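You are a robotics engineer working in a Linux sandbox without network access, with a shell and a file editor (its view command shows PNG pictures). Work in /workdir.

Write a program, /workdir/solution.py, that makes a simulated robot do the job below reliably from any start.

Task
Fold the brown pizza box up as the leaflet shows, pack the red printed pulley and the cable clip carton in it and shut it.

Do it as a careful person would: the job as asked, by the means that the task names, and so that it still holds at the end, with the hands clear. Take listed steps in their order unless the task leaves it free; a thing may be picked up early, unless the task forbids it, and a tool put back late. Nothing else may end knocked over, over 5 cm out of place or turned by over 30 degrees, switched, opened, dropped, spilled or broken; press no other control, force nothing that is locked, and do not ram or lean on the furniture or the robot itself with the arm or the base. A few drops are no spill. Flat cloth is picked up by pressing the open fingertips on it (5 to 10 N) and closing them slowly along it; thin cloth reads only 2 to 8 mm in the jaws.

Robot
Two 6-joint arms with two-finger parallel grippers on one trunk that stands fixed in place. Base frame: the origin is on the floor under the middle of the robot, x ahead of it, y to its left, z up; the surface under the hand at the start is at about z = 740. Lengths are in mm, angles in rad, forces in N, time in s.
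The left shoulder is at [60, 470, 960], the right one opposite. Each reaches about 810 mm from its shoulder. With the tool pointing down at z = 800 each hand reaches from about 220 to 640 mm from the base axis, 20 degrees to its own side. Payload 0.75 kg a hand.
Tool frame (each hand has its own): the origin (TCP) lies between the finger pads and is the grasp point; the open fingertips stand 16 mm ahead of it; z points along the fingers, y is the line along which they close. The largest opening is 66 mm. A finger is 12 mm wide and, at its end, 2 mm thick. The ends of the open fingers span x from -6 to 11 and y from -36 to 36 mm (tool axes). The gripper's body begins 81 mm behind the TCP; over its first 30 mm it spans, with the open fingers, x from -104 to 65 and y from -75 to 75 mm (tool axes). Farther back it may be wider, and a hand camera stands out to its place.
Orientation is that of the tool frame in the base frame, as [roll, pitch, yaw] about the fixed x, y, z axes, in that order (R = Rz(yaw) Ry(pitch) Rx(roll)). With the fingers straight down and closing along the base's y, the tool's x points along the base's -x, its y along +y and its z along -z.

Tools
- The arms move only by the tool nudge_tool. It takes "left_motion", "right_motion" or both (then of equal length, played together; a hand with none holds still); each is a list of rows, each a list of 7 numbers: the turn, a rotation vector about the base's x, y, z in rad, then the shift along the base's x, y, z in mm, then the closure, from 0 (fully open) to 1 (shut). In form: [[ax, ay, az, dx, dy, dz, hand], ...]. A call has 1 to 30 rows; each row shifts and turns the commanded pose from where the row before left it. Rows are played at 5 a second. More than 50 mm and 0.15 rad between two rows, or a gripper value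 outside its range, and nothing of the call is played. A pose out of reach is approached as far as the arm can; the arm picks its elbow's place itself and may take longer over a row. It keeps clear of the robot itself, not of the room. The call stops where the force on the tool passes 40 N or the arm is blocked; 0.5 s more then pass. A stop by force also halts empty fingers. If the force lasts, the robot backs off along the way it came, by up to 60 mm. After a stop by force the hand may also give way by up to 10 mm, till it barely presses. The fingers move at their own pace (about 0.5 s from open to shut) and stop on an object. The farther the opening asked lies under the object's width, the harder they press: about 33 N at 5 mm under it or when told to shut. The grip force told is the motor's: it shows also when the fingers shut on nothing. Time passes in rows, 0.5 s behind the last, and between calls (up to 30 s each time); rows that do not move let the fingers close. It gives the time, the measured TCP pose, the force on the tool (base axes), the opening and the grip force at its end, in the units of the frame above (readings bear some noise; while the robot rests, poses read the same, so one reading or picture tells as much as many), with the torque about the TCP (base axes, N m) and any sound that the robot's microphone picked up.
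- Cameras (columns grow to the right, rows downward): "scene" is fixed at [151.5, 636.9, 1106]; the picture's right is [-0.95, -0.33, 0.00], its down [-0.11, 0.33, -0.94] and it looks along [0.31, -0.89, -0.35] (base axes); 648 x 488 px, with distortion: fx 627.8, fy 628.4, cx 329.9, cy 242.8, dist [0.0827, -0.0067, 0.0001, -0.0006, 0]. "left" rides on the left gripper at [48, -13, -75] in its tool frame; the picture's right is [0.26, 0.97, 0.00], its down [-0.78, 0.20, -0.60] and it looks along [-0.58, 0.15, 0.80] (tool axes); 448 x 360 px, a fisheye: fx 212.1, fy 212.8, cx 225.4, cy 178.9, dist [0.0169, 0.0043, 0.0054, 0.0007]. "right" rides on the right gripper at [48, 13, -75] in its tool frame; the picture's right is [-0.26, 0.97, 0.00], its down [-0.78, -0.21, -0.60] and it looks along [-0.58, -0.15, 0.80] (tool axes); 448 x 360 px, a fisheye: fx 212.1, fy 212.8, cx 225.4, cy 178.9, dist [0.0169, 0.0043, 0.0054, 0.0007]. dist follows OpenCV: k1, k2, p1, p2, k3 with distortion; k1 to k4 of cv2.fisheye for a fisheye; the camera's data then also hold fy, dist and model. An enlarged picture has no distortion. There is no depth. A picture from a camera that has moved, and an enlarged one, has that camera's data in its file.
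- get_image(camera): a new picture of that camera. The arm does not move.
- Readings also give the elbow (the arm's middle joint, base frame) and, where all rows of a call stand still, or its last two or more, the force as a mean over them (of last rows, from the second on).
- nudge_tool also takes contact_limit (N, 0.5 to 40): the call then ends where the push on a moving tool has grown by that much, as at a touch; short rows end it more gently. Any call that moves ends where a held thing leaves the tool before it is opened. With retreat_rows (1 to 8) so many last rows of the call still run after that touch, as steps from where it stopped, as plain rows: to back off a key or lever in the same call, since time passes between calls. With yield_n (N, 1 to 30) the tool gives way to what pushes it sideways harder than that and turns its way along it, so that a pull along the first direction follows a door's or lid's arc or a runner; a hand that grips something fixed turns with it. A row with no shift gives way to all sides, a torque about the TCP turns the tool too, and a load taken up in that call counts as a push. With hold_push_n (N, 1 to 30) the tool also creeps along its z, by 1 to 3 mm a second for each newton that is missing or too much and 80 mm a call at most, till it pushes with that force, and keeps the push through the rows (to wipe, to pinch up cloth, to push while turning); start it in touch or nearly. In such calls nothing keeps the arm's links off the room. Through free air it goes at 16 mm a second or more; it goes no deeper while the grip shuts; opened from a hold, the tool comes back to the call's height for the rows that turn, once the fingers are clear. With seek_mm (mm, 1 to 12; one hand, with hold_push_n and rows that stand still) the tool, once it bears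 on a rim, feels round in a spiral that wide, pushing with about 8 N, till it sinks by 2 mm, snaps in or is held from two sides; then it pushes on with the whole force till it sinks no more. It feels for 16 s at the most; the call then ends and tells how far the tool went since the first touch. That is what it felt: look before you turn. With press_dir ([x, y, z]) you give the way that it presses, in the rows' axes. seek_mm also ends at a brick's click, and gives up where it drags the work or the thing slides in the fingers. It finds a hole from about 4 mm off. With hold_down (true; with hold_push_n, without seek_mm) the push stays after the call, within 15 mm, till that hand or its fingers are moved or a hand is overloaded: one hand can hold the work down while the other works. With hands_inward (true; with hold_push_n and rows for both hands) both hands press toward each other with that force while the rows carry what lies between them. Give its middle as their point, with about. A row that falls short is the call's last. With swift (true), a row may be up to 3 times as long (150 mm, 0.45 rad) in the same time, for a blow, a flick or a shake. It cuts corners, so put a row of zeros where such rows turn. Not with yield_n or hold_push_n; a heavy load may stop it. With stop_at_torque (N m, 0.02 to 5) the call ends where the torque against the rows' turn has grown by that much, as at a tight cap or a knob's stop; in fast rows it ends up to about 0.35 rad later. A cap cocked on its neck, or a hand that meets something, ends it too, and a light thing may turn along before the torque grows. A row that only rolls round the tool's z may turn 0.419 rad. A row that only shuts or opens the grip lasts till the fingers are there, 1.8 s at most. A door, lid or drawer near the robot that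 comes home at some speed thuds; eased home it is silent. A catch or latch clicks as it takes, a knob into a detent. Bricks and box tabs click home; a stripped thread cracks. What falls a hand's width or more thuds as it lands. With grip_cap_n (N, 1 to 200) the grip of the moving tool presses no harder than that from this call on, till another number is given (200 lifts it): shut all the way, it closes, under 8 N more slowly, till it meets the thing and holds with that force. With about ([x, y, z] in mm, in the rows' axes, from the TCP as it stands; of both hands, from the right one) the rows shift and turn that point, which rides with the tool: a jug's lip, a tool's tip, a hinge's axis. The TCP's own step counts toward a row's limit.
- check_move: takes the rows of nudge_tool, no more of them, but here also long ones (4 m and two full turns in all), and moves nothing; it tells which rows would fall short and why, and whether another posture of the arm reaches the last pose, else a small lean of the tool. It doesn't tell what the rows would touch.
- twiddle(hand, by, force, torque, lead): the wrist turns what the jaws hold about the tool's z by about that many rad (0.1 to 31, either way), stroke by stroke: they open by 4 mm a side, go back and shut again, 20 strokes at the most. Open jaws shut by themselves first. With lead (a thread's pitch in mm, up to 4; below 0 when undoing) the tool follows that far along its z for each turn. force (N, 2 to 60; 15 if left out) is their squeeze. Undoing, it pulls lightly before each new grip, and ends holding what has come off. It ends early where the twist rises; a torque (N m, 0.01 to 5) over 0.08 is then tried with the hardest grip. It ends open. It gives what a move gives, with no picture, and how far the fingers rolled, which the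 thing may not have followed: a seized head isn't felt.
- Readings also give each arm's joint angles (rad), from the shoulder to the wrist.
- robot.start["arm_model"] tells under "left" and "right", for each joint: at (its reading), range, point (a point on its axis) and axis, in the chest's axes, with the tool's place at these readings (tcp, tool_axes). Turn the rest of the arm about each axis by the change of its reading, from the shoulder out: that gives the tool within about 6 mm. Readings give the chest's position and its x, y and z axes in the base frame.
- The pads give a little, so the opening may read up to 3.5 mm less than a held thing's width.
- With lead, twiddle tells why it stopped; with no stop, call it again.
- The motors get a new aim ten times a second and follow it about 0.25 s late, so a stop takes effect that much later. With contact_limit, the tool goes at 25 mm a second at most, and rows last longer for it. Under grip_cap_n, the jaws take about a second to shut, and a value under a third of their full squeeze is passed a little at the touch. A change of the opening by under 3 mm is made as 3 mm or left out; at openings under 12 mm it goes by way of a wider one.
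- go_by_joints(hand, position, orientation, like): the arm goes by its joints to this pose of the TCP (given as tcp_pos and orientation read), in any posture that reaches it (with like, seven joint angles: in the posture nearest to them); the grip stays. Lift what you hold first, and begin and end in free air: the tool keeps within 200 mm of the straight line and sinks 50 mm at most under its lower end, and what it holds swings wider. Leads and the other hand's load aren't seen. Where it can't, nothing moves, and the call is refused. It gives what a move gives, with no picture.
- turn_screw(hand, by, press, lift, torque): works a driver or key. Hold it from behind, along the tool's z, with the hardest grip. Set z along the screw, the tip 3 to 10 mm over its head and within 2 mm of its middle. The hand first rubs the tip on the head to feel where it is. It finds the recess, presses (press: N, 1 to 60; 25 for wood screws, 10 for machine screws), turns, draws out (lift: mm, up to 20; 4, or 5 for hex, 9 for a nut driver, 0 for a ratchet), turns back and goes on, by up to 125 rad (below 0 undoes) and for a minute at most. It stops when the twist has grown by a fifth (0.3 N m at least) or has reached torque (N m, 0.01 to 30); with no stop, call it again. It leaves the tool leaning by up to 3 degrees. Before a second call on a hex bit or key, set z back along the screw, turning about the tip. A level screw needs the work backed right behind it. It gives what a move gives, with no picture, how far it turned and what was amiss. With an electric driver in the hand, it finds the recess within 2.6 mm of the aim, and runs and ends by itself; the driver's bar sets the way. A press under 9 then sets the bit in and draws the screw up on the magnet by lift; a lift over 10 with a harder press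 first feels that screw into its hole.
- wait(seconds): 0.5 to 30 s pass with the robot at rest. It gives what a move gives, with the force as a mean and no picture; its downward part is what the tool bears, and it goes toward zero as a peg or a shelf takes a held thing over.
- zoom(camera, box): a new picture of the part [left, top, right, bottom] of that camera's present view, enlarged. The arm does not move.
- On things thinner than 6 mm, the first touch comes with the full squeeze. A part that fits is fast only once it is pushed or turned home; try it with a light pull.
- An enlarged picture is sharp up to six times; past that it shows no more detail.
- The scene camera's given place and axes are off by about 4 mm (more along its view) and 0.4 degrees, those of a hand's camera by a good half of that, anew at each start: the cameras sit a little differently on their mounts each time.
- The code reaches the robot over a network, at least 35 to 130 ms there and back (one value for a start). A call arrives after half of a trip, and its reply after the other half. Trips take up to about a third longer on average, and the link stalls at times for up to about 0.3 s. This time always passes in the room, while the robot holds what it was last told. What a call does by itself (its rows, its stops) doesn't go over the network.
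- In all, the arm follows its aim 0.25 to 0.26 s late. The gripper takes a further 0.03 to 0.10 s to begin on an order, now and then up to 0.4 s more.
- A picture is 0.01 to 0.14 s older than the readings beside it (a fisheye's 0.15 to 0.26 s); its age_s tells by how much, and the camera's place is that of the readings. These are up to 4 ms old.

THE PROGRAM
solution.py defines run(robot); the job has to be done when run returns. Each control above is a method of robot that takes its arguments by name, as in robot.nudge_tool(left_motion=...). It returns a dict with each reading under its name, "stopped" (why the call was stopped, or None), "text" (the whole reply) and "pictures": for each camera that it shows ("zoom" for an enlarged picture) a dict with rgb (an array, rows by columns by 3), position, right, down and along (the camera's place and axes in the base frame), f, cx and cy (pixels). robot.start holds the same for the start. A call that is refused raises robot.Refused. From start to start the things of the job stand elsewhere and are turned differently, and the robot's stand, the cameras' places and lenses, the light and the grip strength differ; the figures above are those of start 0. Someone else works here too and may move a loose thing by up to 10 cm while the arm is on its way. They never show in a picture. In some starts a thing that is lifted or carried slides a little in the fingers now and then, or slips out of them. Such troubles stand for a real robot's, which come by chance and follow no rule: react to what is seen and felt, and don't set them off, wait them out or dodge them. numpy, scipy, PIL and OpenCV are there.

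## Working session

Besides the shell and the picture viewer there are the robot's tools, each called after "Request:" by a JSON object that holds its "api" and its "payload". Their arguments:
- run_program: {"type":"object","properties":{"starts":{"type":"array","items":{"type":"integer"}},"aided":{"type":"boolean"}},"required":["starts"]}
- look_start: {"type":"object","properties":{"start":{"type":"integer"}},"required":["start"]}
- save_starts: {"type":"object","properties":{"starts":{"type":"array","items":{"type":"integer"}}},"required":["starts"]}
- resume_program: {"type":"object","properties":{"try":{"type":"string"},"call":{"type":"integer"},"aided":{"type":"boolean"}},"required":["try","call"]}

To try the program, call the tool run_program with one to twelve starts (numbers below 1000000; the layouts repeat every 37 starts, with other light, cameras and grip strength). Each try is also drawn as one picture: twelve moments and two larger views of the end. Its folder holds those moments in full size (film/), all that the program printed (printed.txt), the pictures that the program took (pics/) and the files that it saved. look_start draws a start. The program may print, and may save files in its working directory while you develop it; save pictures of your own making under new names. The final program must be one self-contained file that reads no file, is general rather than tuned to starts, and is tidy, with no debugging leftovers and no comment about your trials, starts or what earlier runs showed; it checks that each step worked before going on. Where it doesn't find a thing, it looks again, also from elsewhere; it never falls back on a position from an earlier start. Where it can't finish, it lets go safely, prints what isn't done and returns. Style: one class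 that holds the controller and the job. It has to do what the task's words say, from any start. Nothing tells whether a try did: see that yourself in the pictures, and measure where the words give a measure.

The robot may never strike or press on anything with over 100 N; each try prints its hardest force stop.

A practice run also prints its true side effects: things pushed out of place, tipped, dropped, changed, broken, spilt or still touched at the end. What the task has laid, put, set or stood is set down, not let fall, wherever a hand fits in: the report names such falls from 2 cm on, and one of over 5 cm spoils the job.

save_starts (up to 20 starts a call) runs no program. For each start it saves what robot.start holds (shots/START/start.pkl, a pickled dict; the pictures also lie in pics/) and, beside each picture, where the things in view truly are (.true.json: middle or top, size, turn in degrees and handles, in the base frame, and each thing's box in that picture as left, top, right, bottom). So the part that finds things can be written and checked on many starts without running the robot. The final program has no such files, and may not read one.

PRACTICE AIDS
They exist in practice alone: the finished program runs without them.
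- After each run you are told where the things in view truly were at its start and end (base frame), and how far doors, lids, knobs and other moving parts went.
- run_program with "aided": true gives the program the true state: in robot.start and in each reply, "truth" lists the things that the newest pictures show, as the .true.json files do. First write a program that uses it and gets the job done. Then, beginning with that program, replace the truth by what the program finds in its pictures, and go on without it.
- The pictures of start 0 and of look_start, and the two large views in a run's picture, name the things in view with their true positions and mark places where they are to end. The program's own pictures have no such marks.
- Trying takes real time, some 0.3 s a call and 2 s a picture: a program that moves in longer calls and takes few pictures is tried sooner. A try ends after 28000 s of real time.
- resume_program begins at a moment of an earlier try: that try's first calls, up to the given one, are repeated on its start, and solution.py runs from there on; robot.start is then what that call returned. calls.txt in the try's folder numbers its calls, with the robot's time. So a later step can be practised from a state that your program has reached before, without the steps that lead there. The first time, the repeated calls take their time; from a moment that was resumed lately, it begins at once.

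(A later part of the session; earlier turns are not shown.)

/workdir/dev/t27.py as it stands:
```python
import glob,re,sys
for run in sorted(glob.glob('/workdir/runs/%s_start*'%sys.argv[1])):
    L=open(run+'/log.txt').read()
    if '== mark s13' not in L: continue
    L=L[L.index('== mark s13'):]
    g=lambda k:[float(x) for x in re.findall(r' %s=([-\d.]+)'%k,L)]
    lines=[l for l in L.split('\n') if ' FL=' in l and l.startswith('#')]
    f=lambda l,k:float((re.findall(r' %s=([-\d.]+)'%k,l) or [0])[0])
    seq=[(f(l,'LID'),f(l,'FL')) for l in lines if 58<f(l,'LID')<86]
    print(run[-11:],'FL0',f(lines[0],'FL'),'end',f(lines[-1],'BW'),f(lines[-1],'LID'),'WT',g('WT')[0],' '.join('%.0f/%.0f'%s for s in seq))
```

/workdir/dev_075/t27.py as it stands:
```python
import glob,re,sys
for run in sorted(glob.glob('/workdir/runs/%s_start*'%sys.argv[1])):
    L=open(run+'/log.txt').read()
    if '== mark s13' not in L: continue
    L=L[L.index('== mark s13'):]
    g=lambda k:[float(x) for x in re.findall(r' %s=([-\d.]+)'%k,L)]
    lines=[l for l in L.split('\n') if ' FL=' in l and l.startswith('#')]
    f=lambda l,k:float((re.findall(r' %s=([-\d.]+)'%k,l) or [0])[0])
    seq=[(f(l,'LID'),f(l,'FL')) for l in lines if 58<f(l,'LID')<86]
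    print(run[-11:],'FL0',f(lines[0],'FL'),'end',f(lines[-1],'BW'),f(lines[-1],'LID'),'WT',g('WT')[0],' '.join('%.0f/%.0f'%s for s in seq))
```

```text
truly, parts that move: brown pizza box right front ear turns from 90 (shut) to 0 (open) degrees: -0 at the start, -7.6 to 137.4 on the way, 89.6 at the end; brown pizza box inner wall turns from 90 (shut) to 0 (open) degrees: -0 at the start, -0 to 100.6 on the way, 97.2 at the end; brown pizza box wall top turns from 90 (shut) to 0 (open) degrees: -0 at the start, -0 to 96.9 on the way, 81.8 at the end; brown pizza box front wall turns from 90 (shut) to 0 (open) degrees: -0 at the start, -0.9 to 90.5 on the way, 89.5 at the end; brown pizza box right side turns from 90 (shut) to 0 (open) degrees: 0 at the start, 0 to 138.2 on the way, 89.1 at the end; brown pizza box left front ear turns from 90 (shut) to 0 (open) degrees: -0 at the start, -2.2 to 137.3 on the way, 89.6 at the end; brown pizza box left back ear turns from 90 (shut) to 0 (open) degrees: 0 at the start, -2.2 to 154.9 on the way, 92 at the end; brown pizza box left lid wing turns from 90 (shut) to 0 (open) degrees: 0 at the start, 0 to 170.9 on the way, 101.2 at the end

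start 48: the program ran to its end; ended at 667 s after 414 calls; force stops 0; side effects: none; picture: runs/075_start48/film.png
truly, at the start (base frame, mm): brown pizza box middle [378.0, -65.0, 741.0], turned -152.0 degrees; red printed pulley middle [586.0, 10.0, 748.0], turned -51.0 degrees; brown pizza box inside top [379.0, -66.0, 743.0], turned -152.0 degrees; cable clip carton middle [575.0, 118.0, 748.0], turned -126.0 degrees; brown pizza box right back ear middle [335.0, -212.0, 741.0], turned to 0.0 degrees (shut 90.0, open 0.0); brown pizza box back wall middle [430.0, -163.0, 741.0], turned to -0.0 degrees (shut 90.0, open 0.0); brown pizza box right side middle [284.0, -114.0, 741.0], turned to 0.0 degrees (shut 90.0, open 0.0); brown pizza box right lid wing middle [395.0, -305.0, 741.0], turned to 0.0 degrees (shut 90.0, open 0.0); brown pizza box lid middle [479.0, -257.0, 741.0], turned to 0.0 degrees (shut 90.0, open 0.0); brown pizza box left back ear middle [523.0, -114.0, 741.0], turned to 0.0 degrees (shut 90.0, open 0.0); brown pizza box inner wall middle [301.0, 83.0, 741.0], turned to 0.0 degrees (shut 90.0, open 0.0); brown pizza box wall top middle [314.0, 59.0, 741.0], turned to -0.0 degrees (shut 90.0, open 0.0); brown pizza box left side middle [472.0, -15.0, 741.0], turned to 0.0 degrees (shut 90.0, open 0.0); brown pizza box left lid wing middle [565.0, -215.0, 741.0], turned to 0.0 degrees (shut 90.0, open 0.0); brown pizza box front wall middle [326.0, 34.0, 741.0], turned to -0.0 degrees (shut 90.0, open 0.0); brown pizza box left front ear middle [420.0, 84.0, 741.0], turned to -0.0 degrees (shut 90.0, open 0.0)
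truly, at the end (base frame, mm): brown pizza box middle [382.0, 75.0, 741.0], turned 179.0 degrees; brown pizza box inside top [382.0, 73.0, 743.0], turned 179.0 degrees; brown pizza box wall top middle [382.0, 159.0, 791.0], turned to 82.7 degrees (shut 90.0, open 0.0); brown pizza box back wall middle [381.0, -13.0, 766.0], turned to 87.8 degrees (shut 90.0, open 0.0); brown pizza box front wall middle [383.0, 162.0, 766.0], turned to 89.5 degrees (shut 90.0, open 0.0); brown pizza box lid flap middle [382.0, 150.0, 771.0], turned to 87.6 degrees (shut 90.0, open 0.0); brown pizza box inner wall middle [382.0, 155.0, 767.0], turned to 96.4 degrees (shut 90.0, open 0.0); brown pizza box right front ear middle [330.0, 159.0, 766.0], turned to 89.6 degrees (shut 90.0, open 0.0); brown pizza box lid middle [381.0, 68.0, 791.0], turned to 92.1 degrees (shut 90.0, open 0.0); red scrap tray middle [505.0, 295.0, 754.0], turned -90.0 degrees; brown pizza box left side middle [463.0, 74.0, 766.0], turned to 89.2 degrees (shut 90.0, open 0.0); brown pizza box right lid wing middle [309.0, 72.0, 772.0], turned to 102.3 degrees (shut 90.0, open 0.0); brown pizza box right side middle [300.0, 76.0, 766.0], turned to 89.2 degrees (shut 90.0, open 0.0); black thumb nut middle [490.0, 438.0, 804.0], turned -90.0 degrees; big white gear middle [490.0, 500.0, 808.0], turned -90.0 degrees; green bearing cover middle [490.0, 500.0, 791.0], turned -90.0 degrees
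truly, parts that move: brown pizza box right back ear turns from 90 (shut) to 0 (open) degrees: 0 at the start, -12.9 to 159.8 on the way, 92.9 at the end; brown pizza box back wall turns from 90 (shut) to 0 (open) degrees: -0 at the start, -0.7 to 90.7 on the way, 87.8 at the end; brown pizza box right side turns from 90 (shut) to 0 (open) degrees: 0 at the start, 0 to 140.8 on the way, 89.2 at the end; brown pizza box right lid wing turns from 90 (shut) to 0 (open) degrees: 0 at the start, 0 to 172 on the way, 102.3 at the end; brown pizza box lid turns from 90 (shut) to 0 (open) degrees: 0 at the start, -1.1 to 92.1 on the way, 92.1 at the end; brown pizza box left back ear turns from 90 (shut) to 0 (open) degrees: 0 at the start, -5.8 to 157.3 on the way, 92.9 at the end; brown pizza box inner wall turns from 90 (shut) to 0 (open) degrees: 0 at the start, 0 to 99.7 on the way, 96.4 at the end; brown pizza box wall top turns from 90 (shut) to 0 (open) degrees: -0 at the start, -0.1 to 97.1 on the way, 82.7 at the end

start 49: the program ran to its end; ended at 666 s after 426 calls; force stops 0; side effects: none; picture: runs/075_start49/film.png
truly, at the start (base frame, mm): brown pizza box middle [372.0, 20.0, 741.0], turned -175.0 degrees; red printed pulley middle [637.0, 84.0, 748.0], turned 101.0 degrees; brown pizza box inside top [372.0, 18.0, 743.0], turned -175.0 degrees; cable clip carton middle [573.0, -159.0, 748.0], turned 92.0 degrees; brown pizza box back wall middle [382.0, -91.0, 741.0], turned to -0.0 degrees (shut 90.0, open 0.0); brown pizza box right back ear middle [276.0, -100.0, 741.0], turned to 0.0 degrees (shut 90.0, open 0.0); brown pizza box right lid wing middle [296.0, -208.0, 741.0], turned to 0.0 degrees (shut 90.0,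 open 0.0); brown pizza box lid middle [391.0, -196.0, 741.0], turned to 0.0 degrees (shut 90.0, open 0.0); brown pizza box inner wall middle [357.0, 186.0, 741.0], turned to 0.0 degrees (shut 90.0, open 0.0); brown pizza box wall top middle [360.0, 159.0, 741.0], turned to -0.0 degrees (shut 90.0, open 0.0); brown pizza box front wall middle [362.0, 131.0, 741.0], turned to -0.0 degrees (shut 90.0, open 0.0); brown pizza box left front ear middle [468.0, 142.0, 741.0], turned to -0.0 degrees (shut 90.0, open 0.0); brown pizza box right side middle [266.0, 11.0, 741.0], turned to 0.0 degrees (shut 90.0, open 0.0); brown pizza box left back ear middle [487.0, -81.0, 741.0], turned to 0.0 degrees (shut 90.0, open 0.0); brown pizza box right front ear middle [256.0, 123.0, 741.0], turned to -0.0 degrees (shut 90.0, open 0.0); brown pizza box left lid wing middle [487.0, -191.0, 741.0], turned to 0.0 degrees (shut 90.0, open 0.0)
truly, at the end (base frame, mm): brown pizza box inside top [378.0, 73.0, 743.0], turned -179.0 degrees; brown pizza box wall top middle [376.0, 158.0, 791.0], turned to 82.7 degrees (shut 90.0, open 0.0); brown pizza box back wall middle [380.0, -13.0, 766.0], turned to 87.8 degrees (shut 90.0, open 0.0); brown pizza box front wall middle [376.0, 162.0, 766.0], turned to 89.4 degrees (shut 90.0, open 0.0); brown pizza box lid flap middle [377.0, 150.0, 771.0], turned to 87.6 degrees (shut 90.0, open 0.0); brown pizza box inner wall middle [376.0, 155.0, 767.0], turned to 96.4 degrees (shut 90.0, open 0.0); brown pizza box lid middle [378.0, 68.0, 791.0], turned to 92.1 degrees (shut 90.0, open 0.0); brown pizza box right lid wing middle [305.0, 70.0, 772.0], turned to 102.0 degrees (shut 90.0, open 0.0); brown pizza box left side middle [460.0,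 76.0, 766.0], turned to 89.2 degrees (shut 90.0, open 0.0); brown pizza box right side middle [296.0, 73.0, 766.0], turned to 89.2 degrees (shut 90.0, open 0.0); red scrap tray middle [505.0, 395.0, 754.0], turned -90.0 degrees; white carrying handle middle [325.0, -445.0, 790.0], turned 0.0 degrees; grey handle holder middle [325.0, -445.0, 750.0], turned -90.0 degrees; black thumb nut middle [490.0, 538.0, 804.0], turned -90.0 degrees; teal caddy middle [495.0, -491.0, 757.0], turned -90.0 degrees; big white gear middle [490.0, 600.0, 808.0], turned -90.0 degrees
truly, parts that move: brown pizza box back wall turns from 90 (shut) to 0 (open) degrees: -0 at the start, -0.3 to 90.6 on the way, 87.8 at the end; brown pizza box right back ear turns from 90 (shut) to 0 (open) degrees: 0 at the start, -7.8 to 158.5 on the way, 90 at the end; brown pizza box right lid wing turns from 90 (shut) to 0 (open) degrees: 0 at the start, 0 to 172 on the way, 102 at the end; brown pizza box lid turns from 90 (shut) to 0 (open) degrees: 0 at the start, -1 to 92.1 on the way, 92.1 at the end; brown pizza box inner wall turns from 90 (shut) to 0 (open) degrees: 0 at the start, 0 to 104.9 on the way, 96.4 at the end; brown pizza box wall top turns from 90 (shut) to 0 (open) degrees: -0 at the start, -0 to 97.4 on the way, 82.7 at the end; brown pizza box front wall turns from 90 (shut) to 0 (open) degrees: -0 at the start, -0 to 90.5 on the way, 89.4 at the end; brown pizza box left front ear turns from 90 (shut) to 0 (open) degrees: -0 at the start, -4.8 to 135.8 on the way, 89.6 at the end

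start 50: the program ran to its end; ended at 703 s after 421 calls; force stops 0; side effects: none; picture: runs/075_start50/film.png
truly, at the start (base frame, mm): brown pizza box middle [344.0, -58.0, 741.0], turned 155.0 degrees; red printed pulley middle [570.0, 86.0, 748.0], turned -120.0 degrees; brown pizza box inside top [343.0, -60.0, 743.0], turned 155.0 degrees; cable clip carton middle [559.0, -170.0, 748.0], turned -4.0 degrees; brown pizza box left back ear middle [394.0, -203.0, 741.0], turned to 0.0 degrees (shut 90.0, open 0.0); brown pizza box back wall middle [298.0, -160.0, 741.0], turned to -0.0 degrees (shut 90.0, open 0.0); brown pizza box left lid wing middle [339.0, -299.0, 741.0], turned to 0.0 degrees (shut 90.0, open 0.0); brown pizza box lid middle [253.0, -256.0, 741.0], turned to -0.0 degrees (shut 90.0, open 0.0); brown pizza box left side middle [440.0, -103.0, 741.0], turned to -0.0 degrees (shut 90.0, open 0.0); brown pizza box right front ear middle [294.0, 88.0, 741.0], turned to -0.0 degrees (shut 90.0, open 0.0); brown pizza box wall top middle [402.0, 68.0, 741.0], turned to -0.0 degrees (shut 90.0, open 0.0); brown pizza box front wall middle [390.0, 43.0, 741.0], turned to -0.0 degrees (shut 90.0, open 0.0); brown pizza box inner wall middle [413.0, 93.0, 741.0], turned to 0.0 degrees (shut 90.0, open 0.0); brown pizza box right back ear middle [201.0, -115.0, 741.0], turned to 0.0 degrees (shut 90.0, open 0.0); brown pizza box right lid wing middle [165.0, -219.0, 741.0], turned to 0.0 degrees (shut 90.0, open 0.0); brown pizza box lid flap middle [211.0, -348.0, 741.0], turned to 0.0 degrees (shut 90.0, open 0.0)
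truly, at the end (base frame, mm): brown pizza box inside top [367.0, 71.0, 743.0], turned -179.0 degrees; brown pizza box wall top middle [366.0, 156.0, 791.0], turned to 83.6 degrees (shut 90.0, open 0.0); brown pizza box back wall middle [369.0, -15.0, 766.0], turned to 87.7 degrees (shut 90.0, open 0.0); brown pizza box front wall middle [366.0, 159.0, 766.0], turned to 89.4 degrees (shut 90.0, open 0.0); brown pizza box inner wall middle [366.0, 152.0, 767.0], turned to 95.6 degrees (shut 90.0, open 0.0); brown pizza box lid flap middle [366.0, 148.0, 767.0], turned to 86.4 degrees (shut 90.0, open 0.0); red scrap tray middle [455.0, 295.0, 754.0], turned -90.0 degrees; brown pizza box lid middle [367.0, 65.0, 789.0], turned to 93.4 degrees (shut 90.0, open 0.0); brown pizza box left side middle [449.0, 74.0, 766.0], turned to 89.4 degrees (shut 90.0, open 0.0); black thumb nut middle [440.0, 438.0, 804.0], turned -90.0 degrees; brown pizza box right lid wing middle [294.0, 67.0, 770.0], turned to 101.2 degrees (shut 90.0, open 0.0); brown pizza box right side middle [285.0, 71.0, 766.0], turned to 89.4 degrees (shut 90.0, open 0.0); big white gear middle [440.0, 500.0, 808.0], turned -90.0 degrees; green bearing cover middle [440.0, 500.0, 791.0], turned -90.0 degrees; leaflet middle [763.0, -168.0, 873.0], turned -87.0 degrees; white carrying handle middle [275.0, -545.0, 790.0], turned 0.0 degrees
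truly, parts that move: brown pizza box left back ear turns from 90 (shut) to 0 (open) degrees: 0 at the start, -4 to 162 on the way, 89.8 at the end; brown pizza box back wall turns from 90 (shut) to 0 (open) degrees: -0 at the start, -0.6 to 90.6 on the way, 87.7 at the end; brown pizza box left lid wing turns from 90 (shut) to 0 (open) degrees: 0 at the start, 0 to 166.8 on the way, 98.7 at the end; brown pizza box lid turns from 90 (shut) to 0 (open) degrees: -0 at the start, -1.3 to 93.4 on the way, 93.4 at the end; brown pizza box left side turns from 90 (shut) to 0 (open) degrees: -0 at the start, -0 to 136.5 on the way, 89.4 at the end; brown pizza box right front ear turns from 90 (shut) to 0 (open) degrees: -0 at the start, -12.3 to 141.8 on the way, 89.6 at the end; brown pizza box wall top turns from 90 (shut) to 0 (open) degrees: -0 at the start, -0 to 97.6 on the way, 83.6 at the end; brown pizza box front wall turns from 90 (shut) to 0 (open) degrees: -0 at the start, -2.1 to 90.5 on the way, 89.4 at the end

start 51: the program ran to its end; ended at 903 s after 568 calls; force stops 0; side effects: none; picture: runs/075_start51/film.png
truly, at the start (base frame, mm): brown pizza box middle [377.0, -5.0, 741.0], turned -169.0 degrees; red printed pulley middle [580.0, -26.0, 748.0], turned -105.0 degrees; brown pizza box inside top [377.0, -7.0, 743.0], turned -169.0 degrees; cable clip carton middle [594.0, 149.0, 748.0], turned -119.0 degrees; brown pizza box inner wall middle [346.0, 158.0, 741.0], turned to 0.0 degrees (shut 90.0, open 0.0); brown pizza box right back ear middle [293.0, -134.0, 741.0], turned to 0.0 degrees (shut 90.0, open 0.0); brown pizza box wall top middle [351.0, 131.0, 741.0], turned to -0.0 degrees (shut 90.0, open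 0.0); brown pizza box back wall middle [398.0, -115.0, 741.0], turned to -0.0 degrees (shut 90.0, open 0.0); brown pizza box front wall middle [356.0, 104.0, 741.0], turned to -0.0 degrees (shut 90.0, open 0.0); brown pizza box right lid wing middle [324.0, -240.0, 741.0], turned to 0.0 degrees (shut 90.0, open 0.0); brown pizza box left front ear middle [460.0, 125.0, 741.0], turned to -0.0 degrees (shut 90.0, open 0.0); brown pizza box right side middle [273.0, -25.0, 741.0], turned to 0.0 degrees (shut 90.0, open 0.0); brown pizza box lid middle [417.0, -219.0, 741.0], turned to 0.0 degrees (shut 90.0, open 0.0); brown pizza box right front ear middle [252.0, 86.0, 741.0], turned to -0.0 degrees (shut 90.0, open 0.0); brown pizza box left back ear middle [502.0, -94.0, 741.0], turned to 0.0 degrees (shut 90.0, open 0.0); red scrap tray middle [455.0, 395.0, 754.0], turned -90.0 degrees
truly, at the end (base frame, mm): brown pizza box inside top [379.0, 70.0, 743.0], turned 180.0 degrees; brown pizza box wall top middle [380.0, 155.0, 791.0], turned to 82.9 degrees (shut 90.0, open 0.0); brown pizza box back wall middle [378.0, -16.0, 766.0], turned to 87.7 degrees (shut 90.0, open 0.0); brown pizza box front wall middle [380.0, 158.0, 766.0], turned to 89.4 degrees (shut 90.0, open 0.0); brown pizza box lid flap middle [380.0, 147.0, 770.0], turned to 87.2 degrees (shut 90.0, open 0.0); brown pizza box inner wall middle [380.0, 151.0, 767.0], turned to 96.2 degrees (shut 90.0, open 0.0); brown pizza box lid middle [379.0, 65.0, 790.0], turned to 92.5 degrees (shut 90.0, open 0.0); brown pizza box left side middle [461.0, 71.0, 766.0], turned to 89.3 degrees (shut 90.0, open 0.0); brown pizza box right lid wing middle [306.0, 68.0, 771.0], turned to 102.0 degrees (shut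 90.0, open 0.0); brown pizza box right side middle [297.0, 72.0, 766.0], turned to 89.3 degrees (shut 90.0, open 0.0); red scrap tray middle [455.0, 395.0, 754.0], turned -90.0 degrees; white carrying handle middle [275.0, -445.0, 790.0], turned 0.0 degrees; grey handle holder middle [275.0, -445.0, 750.0], turned -90.0 degrees; black thumb nut middle [440.0, 538.0, 804.0], turned -90.0 degrees; teal caddy middle [445.0, -491.0, 757.0], turned -90.0 degrees; big white gear middle [440.0, 600.0, 808.0], turned -90.0 degrees
truly, parts that move: brown pizza box inner wall turns from 90 (shut) to 0 (open) degrees: 0 at the start, 0 to 100 on the way, 96.2 at the end; brown pizza box right back ear turns from 90 (shut) to 0 (open) degrees: 0 at the start, -10.9 to 152.5 on the way, 89.9 at the end; brown pizza box wall top turns from 90 (shut) to 0 (open) degrees: -0 at the start, -0 to 97.1 on the way, 82.9 at the end; brown pizza box back wall turns from 90 (shut) to 0 (open) degrees: -0 at the start, -0.3 to 90.6 on the way, 87.7 at the end; brown pizza box front wall turns from 90 (shut) to 0 (open) degrees: -0 at the start, -1.2 to 90.5 on the way, 89.4 at the end; brown pizza box right lid wing turns from 90 (shut) to 0 (open) degrees: 0 at the start, 0 to 172 on the way, 102 at the end; brown pizza box left front ear turns from 90 (shut) to 0 (open) degrees: -0 at the start, -4.4 to 137.1 on the way, 89.6 at the end; brown pizza box right side turns from 90 (shut) to 0 (open) degrees: 0 at the start, 0 to 139.8 on the way, 89.3 at the end
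fold_wing far: the far wing does not stand
fold_wing far: the far wing does not stand
fold_wing far: the far wing does not stand
pack carton: the left hand has no proper hold of the carton

start 52: the program ran to its end; ended at 629 s after 395 calls; force stops 0; side effects: none; picture: runs/075_start52/film.png
truly, at the start (base frame, mm): brown pizza box middle [356.0, 87.0, 741.0], turned -175.0 degrees; red printed pulley middle [573.0, 210.0, 748.0], turned 4.0 degrees; brown pizza box inside top [356.0, 86.0, 743.0], turned -175.0 degrees; cable clip carton middle [570.0, -207.0, 748.0], turned -5.0 degrees; bed cleaner bottle middle [300.0, -590.0, 789.0], turned -90.0 degrees; purple bed glue middle [237.0, -635.0, 787.0], turned -90.0 degrees; red oil bottle middle [237.0, -700.0, 784.0], turned -90.0 degrees; orange dusting brush middle [237.0, -765.0, 782.0], turned -90.0 degrees; brown pizza box left front ear middle [452.0, 208.0, 741.0], turned to -0.0 degrees (shut 90.0, open 0.0); brown pizza box inner wall middle [342.0, 253.0, 741.0], turned to 0.0 degrees (shut 90.0, open 0.0); brown pizza box wall top middle [344.0, 226.0, 741.0], turned to -0.0 degrees (shut 90.0, open 0.0); brown pizza box front wall middle [346.0, 198.0, 741.0], turned to -0.0 degrees (shut 90.0, open 0.0); teal caddy middle [445.0, -491.0, 757.0], turned -90.0 degrees; red scrap tray middle [455.0, 395.0, 754.0], turned -90.0 degrees; yellow cloth middle [428.0, -881.0, 757.0], its own corners [[508.0, -803.0, 743.0], [491.0, -844.0, 743.0], [336.0, -937.0, 743.0], [352.0, -798.0, 743.0]], 35% lying open; brown pizza box left side middle [462.0, 96.0, 741.0], turned to 0.0 degrees (shut 90.0, open 0.0)
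truly, at the end (base frame, mm): brown pizza box inside top [377.0, 72.0, 743.0], turned 180.0 degrees; brown pizza box wall top middle [378.0, 157.0, 791.0], turned to 82.4 degrees (shut 90.0, open 0.0); brown pizza box back wall middle [377.0, -14.0, 766.0], turned to 87.9 degrees (shut 90.0, open 0.0); brown pizza box front wall middle [378.0, 161.0, 766.0], turned to 89.5 degrees (shut 90.0, open 0.0); brown pizza box lid flap middle [378.0, 149.0, 769.0], turned to 87.3 degrees (shut 90.0, open 0.0); brown pizza box inner wall middle [378.0, 154.0, 767.0], turned to 96.7 degrees (shut 90.0, open 0.0); brown pizza box lid middle [377.0, 67.0, 790.0], turned to 92.5 degrees (shut 90.0, open 0.0); brown pizza box right lid wing middle [304.0, 71.0, 771.0], turned to 102.2 degrees (shut 90.0, open 0.0); brown pizza box left side middle [459.0, 73.0, 766.0], turned to 89.2 degrees (shut 90.0, open 0.0); brown pizza box right side middle [295.0, 74.0, 766.0], turned to 89.2 degrees (shut 90.0, open 0.0); red scrap tray middle [455.0, 395.0, 754.0], turned -90.0 degrees; white carrying handle middle [275.0, -445.0, 790.0], turned 0.0 degrees; grey handle holder middle [275.0, -445.0, 750.0], turned -90.0 degrees; black thumb nut middle [440.0, 538.0, 804.0], turned -90.0 degrees; teal caddy middle [445.0, -491.0, 757.0], turned -90.0 degrees; big white gear middle [440.0, 600.0, 808.0], turned -90.0 degrees
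truly, parts that move: brown pizza box left front ear turns from 90 (shut) to 0 (open) degrees: -0 at the start, -3.6 to 139.3 on the way, 89.6 at the end; brown pizza box inner wall turns from 90 (shut) to 0 (open) degrees: 0 at the start, 0 to 99.7 on the way, 96.7 at the end; brown pizza box wall top turns from 90 (shut) to 0 (open) degrees: -0 at the start, -0 to 97.4 on the way, 82.4 at the end; brown pizza box front wall turns from 90 (shut) to 0 (open) degrees: -0 at the start, -0 to 90.5 on the way, 89.5 at the end; brown pizza box left side turns from 90 (shut) to 0 (open) degrees: 0 at the start, 0 to 136.3 on the way, 89.2 at the end; brown pizza box lid turns from 90 (shut) to 0 (open) degrees: 0 at the start, -1.2 to 92.5 on the way, 92.5 at the end; brown pizza box lid flap turns from 90 (shut) to 0 (open) degrees: 0 at the start, 0 to 124.9 on the way, 87.3 at the end; brown pizza box left lid wing turns from 90 (shut) to 0 (open) degrees: 0 at the start, 0 to 169.9 on the way, 100.4 at the end

start 53: the program ran to its end; ended at 678 s after 419 calls; force stops 0; side effects: none; picture: runs/075_start53/film.png
truly, at the start (base frame, mm): brown pizza box middle [378.0, -7.0, 741.0], turned 173.0 degrees; red printed pulley middle [574.0, 167.0, 748.0], turned 20.0 degrees; brown pizza box inside top [378.0, -8.0, 743.0], turned 173.0 degrees; cable clip carton middle [568.0, -115.0, 748.0], turned 158.0 degrees; bed cleaner bottle middle [300.0, -640.0, 789.0], turned -90.0 degrees; purple bed glue middle [237.0, -685.0, 787.0], turned -90.0 degrees; red oil bottle middle [237.0, -750.0, 784.0], turned -90.0 degrees; orange dusting brush middle [237.0, -815.0, 782.0], turned -90.0 degrees; clogged drive shaft middle [455.0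, 720.0, 779.0], turned -90.0 degrees; big white gear middle [440.0, 550.0, 808.0], turned -90.0 degrees; orange shaft holder middle [455.0, 720.0, 747.0], turned -90.0 degrees; teal caddy middle [445.0, -541.0, 757.0], turned -90.0 degrees; green bearing cover middle [440.0, 550.0, 791.0], turned -90.0 degrees; white carrying handle middle [275.0, -495.0, 790.0], turned 0.0 degrees; black thumb nut middle [440.0, 488.0, 804.0], turned -90.0 degrees; grey handle holder middle [275.0, -495.0, 750.0], turned -90.0 degrees
truly, at the end (base frame, mm): brown pizza box inside top [383.0, 70.0, 743.0], turned 180.0 degrees; brown pizza box wall top middle [383.0, 155.0, 791.0], turned to 82.2 degrees (shut 90.0, open 0.0); brown pizza box back wall middle [382.0, -16.0, 766.0], turned to 87.6 degrees (shut 90.0, open 0.0); brown pizza box front wall middle [383.0, 158.0, 766.0], turned to 89.5 degrees (shut 90.0, open 0.0); brown pizza box lid flap middle [383.0, 147.0, 771.0], turned to 87.6 degrees (shut 90.0, open 0.0); brown pizza box inner wall middle [383.0, 151.0, 767.0], turned to 96.9 degrees (shut 90.0, open 0.0); brown pizza box lid middle [383.0, 64.0, 791.0], turned to 92.1 degrees (shut 90.0, open 0.0); red scrap tray middle [455.0, 345.0, 754.0], turned -90.0 degrees; brown pizza box right lid wing middle [310.0, 68.0, 772.0], turned to 102.3 degrees (shut 90.0, open 0.0); brown pizza box left side middle [465.0, 71.0, 766.0], turned to 89.2 degrees (shut 90.0, open 0.0); brown pizza box right side middle [301.0, 72.0, 766.0], turned to 89.4 degrees (shut 90.0, open 0.0); black thumb nut middle [440.0, 488.0, 804.0], turned -90.0 degrees; white carrying handle middle [275.0, -495.0, 790.0], turned 0.0 degrees; big white gear middle [440.0, 550.0, 808.0],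 turned -90.0 degrees; green bearing cover middle [440.0, 550.0, 791.0], turned -90.0 degrees; grey handle holder middle [275.0, -495.0, 750.0], turned -90.0 degrees
truly, parts that move: brown pizza box back wall turns from 90 (shut) to 0 (open) degrees: -0 at the start, -0.3 to 90.7 on the way, 87.6 at the end; brown pizza box inner wall turns from 90 (shut) to 0 (open) degrees: 0 at the start, 0 to 100.3 on the way, 96.9 at the end; brown pizza box wall top turns from 90 (shut) to 0 (open) degrees: -0 at the start, -0 to 97.7 on the way, 82.2 at the end; brown pizza box lid turns from 90 (shut) to 0 (open) degrees: 0 at the start, -0.1 to 92.1 on the way, 92.1 at the end; brown pizza box front wall turns from 90 (shut) to 0 (open) degrees: -0 at the start, -0 to 90.5 on the way, 89.5 at the end; brown pizza box left back ear turns from 90 (shut) to 0 (open) degrees: 0 at the start, -2.9 to 159.7 on the way, 89.8 at the end; brown pizza box left lid wing turns from 90 (shut) to 0 (open) degrees: 0 at the start, 0 to 172 on the way, 102.1 at the end; brown pizza box right front ear turns from 90 (shut) to 0 (open) degrees: -0 at the start, -6.5 to 140.2 on the way, 89.6 at the end

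start 54: the program ran to its end; ended at 650 s after 413 calls; force stops 0; side effects: none; picture: runs/075_start54/film.png
truly, at the start (base frame, mm): brown pizza box middle [317.0, -13.0, 741.0], turned -157.0 degrees; red printed pulley middle [581.0, -8.0, 748.0], turned 87.0 degrees; brown pizza box inside top [317.0, -14.0, 743.0], turned -157.0 degrees; cable clip carton middle [585.0, 87.0, 748.0], turned -57.0 degrees; brown pizza box right back ear middle [262.0, -156.0, 741.0], turned to 0.0 degrees (shut 90.0, open 0.0); brown pizza box back wall middle [360.0, -115.0, 741.0], turned to -0.0 degrees (shut 90.0, open 0.0); brown pizza box right lid wing middle [314.0, -253.0, 741.0], turned to 0.0 degrees (shut 90.0, open 0.0); brown pizza box lid middle [401.0, -213.0, 741.0], turned to 0.0 degrees (shut 90.0, open 0.0); clogged drive shaft middle [455.0, 720.0, 779.0], turned -90.0 degrees; brown pizza box right side middle [219.0, -54.0, 741.0], turned to 0.0 degrees (shut 90.0, open 0.0); brown pizza box left back ear middle [457.0, -73.0, 741.0], turned to 0.0 degrees (shut 90.0, open 0.0); big white gear middle [440.0, 550.0, 808.0], turned -90.0 degrees; brown pizza box left lid wing middle [491.0, -178.0, 741.0], turned to 0.0 degrees (shut 90.0, open 0.0); orange shaft holder middle [455.0, 720.0, 747.0], turned -90.0 degrees; green bearing cover middle [440.0, 550.0, 791.0], turned -90.0 degrees; brown pizza box lid flap middle [441.0, -306.0, 741.0], turned to 0.0 degrees (shut 90.0, open 0.0)
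truly, at the end (base frame, mm): brown pizza box middle [387.0, 73.0, 741.0], turned -180.0 degrees; brown pizza box inside top [387.0, 72.0, 743.0], turned -180.0 degrees; brown pizza box wall top middle [386.0, 157.0, 791.0], turned to 82.2 degrees (shut 90.0, open 0.0); brown pizza box back wall middle [387.0, -14.0, 766.0], turned to 87.7 degrees (shut 90.0, open 0.0); brown pizza box front wall middle [386.0, 160.0, 766.0], turned to 89.5 degrees (shut 90.0, open 0.0); brown pizza box right back ear middle [333.0, -10.0, 766.0], turned to 89.9 degrees (shut 90.0, open 0.0); brown pizza box lid flap middle [386.0, 149.0, 771.0], turned to 87.6 degrees (shut 90.0, open 0.0); brown pizza box inner wall middle [386.0, 153.0, 767.0], turned to 96.9 degrees (shut 90.0, open 0.0); red scrap tray middle [455.0, 345.0, 754.0], turned -90.0 degrees; brown pizza box lid middle [387.0, 67.0, 791.0], turned to 92.1 degrees (shut 90.0, open 0.0); brown pizza box right lid wing middle [314.0, 69.0, 772.0], turned to 102.2 degrees (shut 90.0, open 0.0); brown pizza box left side middle [469.0, 74.0, 766.0], turned to 89.2 degrees (shut 90.0, open 0.0); brown pizza box right side middle [305.0, 73.0, 766.0], turned to 89.2 degrees (shut 90.0, open 0.0); black thumb nut middle [440.0, 488.0, 804.0], turned -90.0 degrees; white carrying handle middle [275.0, -495.0, 790.0], turned 0.0 degrees; big white gear middle [440.0, 550.0, 808.0], turned -90.0 degrees
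truly, parts that move: brown pizza box right back ear turns from 90 (shut) to 0 (open) degrees: 0 at the start, -7.1 to 155.2 on the way, 89.9 at the end; brown pizza box back wall turns from 90 (shut) to 0 (open) degrees: -0 at the start, -0.2 to 90.6 on the way, 87.7 at the end; brown pizza box right lid wing turns from 90 (shut) to 0 (open) degrees: 0 at the start, -0.1 to 172 on the way, 102.2 at the end; brown pizza box lid turns from 90 (shut) to 0 (open) degrees: 0 at the start, -0.1 to 92.1 on the way, 92.1 at the end; brown pizza box right side turns from 90 (shut) to 0 (open) degrees: 0 at the start, 0 to 138 on the way, 89.2 at the end; brown pizza box left back ear turns from 90 (shut) to 0 (open) degrees: 0 at the start, -3.2 to 159.1 on the way, 89.9 at the end; brown pizza box left lid wing turns from 90 (shut) to 0 (open) degrees: 0 at the start, 0 to 172 on the way, 102 at the end; brown pizza box lid flap turns from 90 (shut) to 0 (open) degrees: 0 at the start, 0 to 126.3 on the way, 87.6 at the end

start 55: the program ran to its end; ended at 662 s after 415 calls; force stops 0; side effects: none; picture: runs/075_start55/film.png
truly, at the start (base frame, mm): brown pizza box middle [454.0, -110.0, 741.0], turned 142.0 degrees; red printed pulley middle [565.0, 172.0, 748.0], turned -165.0 degrees; brown pizza box inside top [453.0, -111.0, 743.0], turned 142.0 degrees; cable clip carton middle [669.0, -176.0, 748.0], turned 124.0 degrees; purple bed glue middle [287.0, -685.0, 787.0], turned -90.0 degrees; red oil bottle middle [287.0, -750.0, 784.0], turned -90.0 degrees; orange dusting brush middle [287.0, -815.0, 782.0], turned -90.0 degrees; bed cleaner bottle middle [350.0, -640.0, 789.0], turned -90.0 degrees; big white gear middle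 [490.0, 550.0, 808.0], turned -90.0 degrees; clogged drive shaft middle [505.0, 720.0, 779.0], turned -90.0 degrees; green bearing cover middle [490.0, 550.0, 791.0], turned -90.0 degrees; new drive shaft middle [490.0, 550.0, 790.0], turned -90.0 degrees; orange shaft holder middle [505.0, 720.0, 747.0], turned -90.0 degrees; black thumb nut middle [490.0, 488.0, 804.0], turned -90.0 degrees; white carrying handle middle [325.0, -495.0, 790.0], turned 0.0 degrees; teal caddy middle [495.0, -541.0, 757.0], turned -90.0 degrees
truly, at the end (base frame, mm): brown pizza box inside top [390.0, 67.0, 743.0], turned 179.0 degrees; brown pizza box wall top middle [392.0, 152.0, 791.0], turned to 82.3 degrees (shut 90.0, open 0.0); brown pizza box back wall middle [389.0, -19.0, 766.0], turned to 87.5 degrees (shut 90.0, open 0.0); brown pizza box front wall middle [392.0, 155.0, 766.0], turned to 89.5 degrees (shut 90.0, open 0.0); brown pizza box lid flap middle [391.0, 144.0, 771.0], turned to 87.3 degrees (shut 90.0, open 0.0); brown pizza box inner wall middle [391.0, 148.0, 767.0], turned to 96.8 degrees (shut 90.0, open 0.0); brown pizza box lid middle [390.0, 61.0, 791.0], turned to 92.3 degrees (shut 90.0, open 0.0); red scrap tray middle [505.0, 345.0, 754.0], turned -90.0 degrees; brown pizza box right lid wing middle [317.0, 66.0, 772.0], turned to 102.2 degrees (shut 90.0, open 0.0); brown pizza box left side middle [472.0, 67.0, 766.0], turned to 89.2 degrees (shut 90.0, open 0.0); brown pizza box right side middle [309.0, 70.0, 766.0], turned to 89.2 degrees (shut 90.0, open 0.0); black thumb nut middle [490.0, 488.0, 804.0], turned -90.0 degrees; white carrying handle middle [325.0, -495.0, 790.0], turned 0.0 degrees; grey handle holder middle [325.0, -495.0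, 750.0], turned -90.0 degrees; big white gear middle [490.0, 550.0, 808.0], turned -90.0 degrees; green bearing cover middle [490.0, 550.0, 791.0], turned -90.0 degrees
truly, parts that move: brown pizza box back wall turns from 90 (shut) to 0 (open) degrees: -0 at the start, -0.2 to 90.7 on the way, 87.5 at the end; brown pizza box right back ear turns from 90 (shut) to 0 (open) degrees: 0 at the start, -5.7 to 161.9 on the way, 89.6 at the end; brown pizza box right side turns from 90 (shut) to 0 (open) degrees: 0 at the start, 0 to 137.3 on the way, 89.2 at the end; brown pizza box left back ear turns from 90 (shut) to 0 (open) degrees: 0 at the start, -3.1 to 158.4 on the way, 89.6 at the end; brown pizza box lid turns from 90 (shut) to 0 (open) degrees: 0 at the start, -0.1 to 92.3 on the way, 92.3 at the end; brown pizza box right front ear turns from 90 (shut) to 0 (open) degrees: -0 at the start, -5.8 to 134.2 on the way, 89.6 at the end; brown pizza box left side turns from 90 (shut) to 0 (open) degrees: 0 at the start, 0 to 136 on the way, 89.2 at the end; brown pizza box right lid wing turns from 90 (shut) to 0 (open) degrees: 0 at the start, 0 to 172 on the way, 102.2 at the end

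start 56: the program ran to its end; ended at 656 s after 422 calls; force stops 0; side effects: none; picture: runs/075_start56/film.png
truly, at the start (base frame, mm): brown pizza box middle [386.0, 16.0, 741.0], turned -165.0 degrees; red printed pulley middle [573.0, 145.0, 748.0], turned -168.0 degrees; brown pizza box inside top [386.0, 14.0, 743.0], turned -165.0 degrees; cable clip carton middle [609.0, 235.0, 748.0], turned -105.0 degrees; red scrap tray middle [455.0, 395.0, 754.0], turned -90.0 degrees; black thumb nut middle [440.0, 538.0, 804.0], turned -90.0 degrees; brown pizza box left front ear middle [458.0, 152.0, 741.0], turned to -0.0 degrees (shut 90.0, open 0.0); brown pizza box inner wall middle [341.0, 177.0, 741.0], turned to 0.0 degrees (shut 90.0, open 0.0); big white gear middle [440.0, 600.0, 808.0], turned -90.0 degrees; green bearing cover middle [440.0, 600.0, 791.0], turned -90.0 degrees; brown pizza box wall top middle [349.0, 150.0, 741.0], turned to -0.0 degrees (shut 90.0, open 0.0); brown pizza box right back ear middle [313.0, -119.0, 741.0], turned to 0.0 degrees (shut 90.0, open 0.0); brown pizza box right side middle [283.0, -12.0, 741.0], turned to 0.0 degrees (shut 90.0, open 0.0); brown pizza box front wall middle [356.0, 123.0, 741.0], turned to -0.0 degrees (shut 90.0, open 0.0); brown pizza box back wall middle [415.0, -91.0, 741.0], turned to -0.0 degrees (shut 90.0, open 0.0); brown pizza box right lid wing middle [351.0, -222.0, 741.0], turned to 0.0 degrees (shut 90.0, open 0.0)
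truly, at the end (base frame, mm): brown pizza box middle [383.0, 78.0, 741.0], turned 180.0 degrees; brown pizza box wall top middle [384.0, 162.0, 791.0], turned to 84.6 degrees (shut 90.0, open 0.0); brown pizza box back wall middle [383.0, -9.0, 766.0], turned to 87.8 degrees (shut 90.0, open 0.0); brown pizza box right back ear middle [329.0, -5.0, 766.0], turned to 90.6 degrees (shut 90.0, open 0.0); brown pizza box lid flap middle [384.0, 154.0, 772.0], turned to 88.0 degrees (shut 90.0, open 0.0); brown pizza box front wall middle [384.0, 165.0, 766.0], turned to 89.4 degrees (shut 90.0, open 0.0); brown pizza box inner wall middle [384.0, 158.0, 767.0], turned to 94.6 degrees (shut 90.0, open 0.0); brown pizza box lid middle [383.0, 71.0, 791.0], turned to 91.7 degrees (shut 90.0, open 0.0); brown pizza box right lid wing middle [310.0, 75.0, 773.0], turned to 101.2 degrees (shut 90.0, open 0.0); brown pizza box left side middle [465.0, 78.0, 766.0], turned to 89.1 degrees (shut 90.0, open 0.0); red scrap tray middle [455.0, 395.0, 754.0], turned -90.0 degrees; brown pizza box right side middle [301.0, 78.0, 766.0], turned to 89.1 degrees (shut 90.0, open 0.0); white carrying handle middle [275.0, -445.0, 790.0], turned 0.0 degrees; grey handle holder middle [275.0, -445.0, 750.0], turned -90.0 degrees; black thumb nut middle [440.0, 538.0, 804.0], turned -90.0 degrees; leaflet middle [752.0, -103.0, 873.0], turned -92.0 degrees
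truly, parts that move: brown pizza box left front ear turns from 90 (shut) to 0 (open) degrees: -0 at the start, -3.1 to 137.6 on the way, 89.6 at the end; brown pizza box inner wall turns from 90 (shut) to 0 (open) degrees: 0 at the start, 0 to 101.2 on the way, 94.6 at the end; brown pizza box wall top turns from 90 (shut) to 0 (open) degrees: -0 at the start, -0 to 97.2 on the way, 84.6 at the end; brown pizza box right back ear turns from 90 (shut) to 0 (open) degrees: 0 at the start, -11.5 to 155.1 on the way, 90.6 at the end; brown pizza box right side turns from 90 (shut) to 0 (open) degrees: 0 at the start, 0 to 140.1 on the way, 89.1 at the end; brown pizza box front wall turns from 90 (shut) to 0 (open) degrees: -0 at the start, -1.2 to 90.5 on the way, 89.4 at the end; brown pizza box back wall turns from 90 (shut) to 0 (open) degrees: -0 at the start, -0.1 to 90.6 on the way, 87.8 at the end; brown pizza box right lid wing turns from 90 (shut) to 0 (open) degrees: 0 at the start, -0.1 to 170.6 on the way, 101.2 at the end
```

```bash
cd /workdir; cp -r dev dev_075
./ls_ 075 | grep -E "start|!!"; python3 dev/t27.py 075; cat cl
```

```text
075_start45
075_start46
   !! #137  fold_front : the front wall does not stand
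075_start47
075_start48
075_start49
075_start50
075_start51
   !! #206  fold_wing far: the far wing does not stand
   !! #233  fold_wing far: the far wing does not stand
   !! #271  fold_wing far: the far wing does not stand
   !! #459  pack carton: the left hand has no proper hold of the carton
075_start52
075_start53
075_start54
075_start55
075_start56
075_start45 FL0 58.5 end 87.8 91.8 WT 81.5 59/58 63/58 63/58 63/58 64/72 64/89 64/107 65/121 63/125 68/132 72/134 76/131 78/113 81/95 84/93
075_start46 FL0 59.0 end 87.6 92.3 WT 81.6 59/59 64/59 64/59 64/59 65/72 64/92 65/106 65/120 63/125 67/126 72/131 76/123 79/106 81/95 86/92
075_start47 FL0 56.6 end 87.7 91.6 WT 81.2 62/57 62/57 62/57 64/70 64/88 64/102 64/117 62/121 67/123 72/123 76/121 78/105 80/96 84/93
075_start48 FL0 57.3 end 87.8 92.1 WT 82.2 58/57 62/57 62/57 62/57 64/72 64/90 64/104 64/118 63/121 67/125 66/131 70/134 75/133 77/119 80/96 84/94
075_start49 FL0 57.2 end 87.8 92.1 WT 82.7 63/57 62/57 62/57 64/71 64/90 64/105 65/115 63/119 68/121 73/121 77/118 79/98 84/92
075_start50 FL0 60.2 end 87.7 93.4 WT 83.4 59/60 58/60 58/60 58/60 58/60 63/62 63/62 63/62 64/73 64/92 65/109 65/121 63/125 68/126 73/126 77/123 79/107 83/93
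075_start51 FL0 58.2 end 87.7 92.5 WT 82.8 60/58 59/58 59/58 59/58 59/58 63/58 63/58 63/58 64/72 64/88 64/104 64/115 63/121 68/123 73/128 76/122 79/101 81/94 86/91
075_start52 FL0 59.0 end 87.9 92.5 WT 82.1 59/59 59/59 59/59 59/59 59/59 63/59 63/59 63/59 64/70 64/88 65/104 65/116 66/125 68/123 73/125 77/122 79/102 81/94 85/92
075_start53 FL0 53.8 end 87.6 92.1 WT 81.6 62/54 62/54 62/54 64/72 63/88 64/102 64/117 64/123 68/121 73/123 76/122 78/100 81/93 85/91
075_start54 FL0 53.9 end 87.7 92.1 WT 81.9 60/54 59/54 59/54 59/54 59/54 64/54 64/54 64/54 64/68 64/84 63/102 64/111 66/120 68/124 73/126 77/124 78/105 82/92 85/91
075_start55 FL0 54.3 end 87.5 92.3 WT 82.0 63/54 64/54 63/54 65/67 64/82 64/97 64/110 65/115 71/117 75/117 78/109 79/96 82/93 86/91
075_start56 FL0 53.6 end 87.8 91.7 WT 82.1 58/54 62/54 62/54 62/54 64/71 63/89 64/105 64/119 61/125 66/127 71/127 75/125 76/108 79/95 84/92
#!/usr/bin/env python3
# compact log: cl.py RUN from_call to_call  (shows only truth angles that changed)
import sys,glob,re
f=glob.glob('/workdir/runs/'+sys.argv[1]+'*/log.txt')[0]; a,b=int(sys.argv[2]),int(sys.argv[3])
old={}; n=0; obox=None; fit={}
for l in open(f):
    l=l.rstrip(); m=re.match(r'#(\d+)',l)
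    if m: n=int(m.group(1))
    l=re.sub(r'\[ +','[',l); l=re.sub(r' +\]',']',l); l=re.sub(r' +',' ',l)
    l=re.sub(r'\[([^\]]*)\]',lambda m:'['+' '.join(('%.0f'%float(x) if re.match(r'-?[\d.]+$',x) else x) for x in m.group(1).split()).replace('-0 ','0 ')+']',l)
    if l.startswith('#'):
        def ch(m):
            k,v=m.group(1),float(m.group(2))
            if abs(old.get(k,-999)-v)<1.5: return ''
            old[k]=v; return ' %s=%.0f'%(k,v)
        l=re.sub(r' ([a-zA-Z]+)=(-?[\d.]+)',ch,l)
        m=re.search(r' box\[[^\]]*\] -?\d+',l)
        if m:
            if m.group(0)==obox: l=l.replace(m.group(0),'')
            obox=m.group(0)
        l=l.replace(' tip[','[').replace('the force on the tool passed its limit at ','')
        l=re.sub(r'\(the readings.*','',l)
    elif l.startswith(' fit'):
        def ch(m):
            k,v=m.group(1),float(m.group(2))
            if abs(fit.get(k,-999)-v)<3: return ''
            fit[k]=v; return ' %s=%.0f'%(k,v)
        l=re.sub(r' ([a-zA-Z]+)=(-?[\d.]+)',ch,l)
    if a<=n<=b: print(l[:int(sys.argv[4]) if len(sys.argv)>4 else 200])
```

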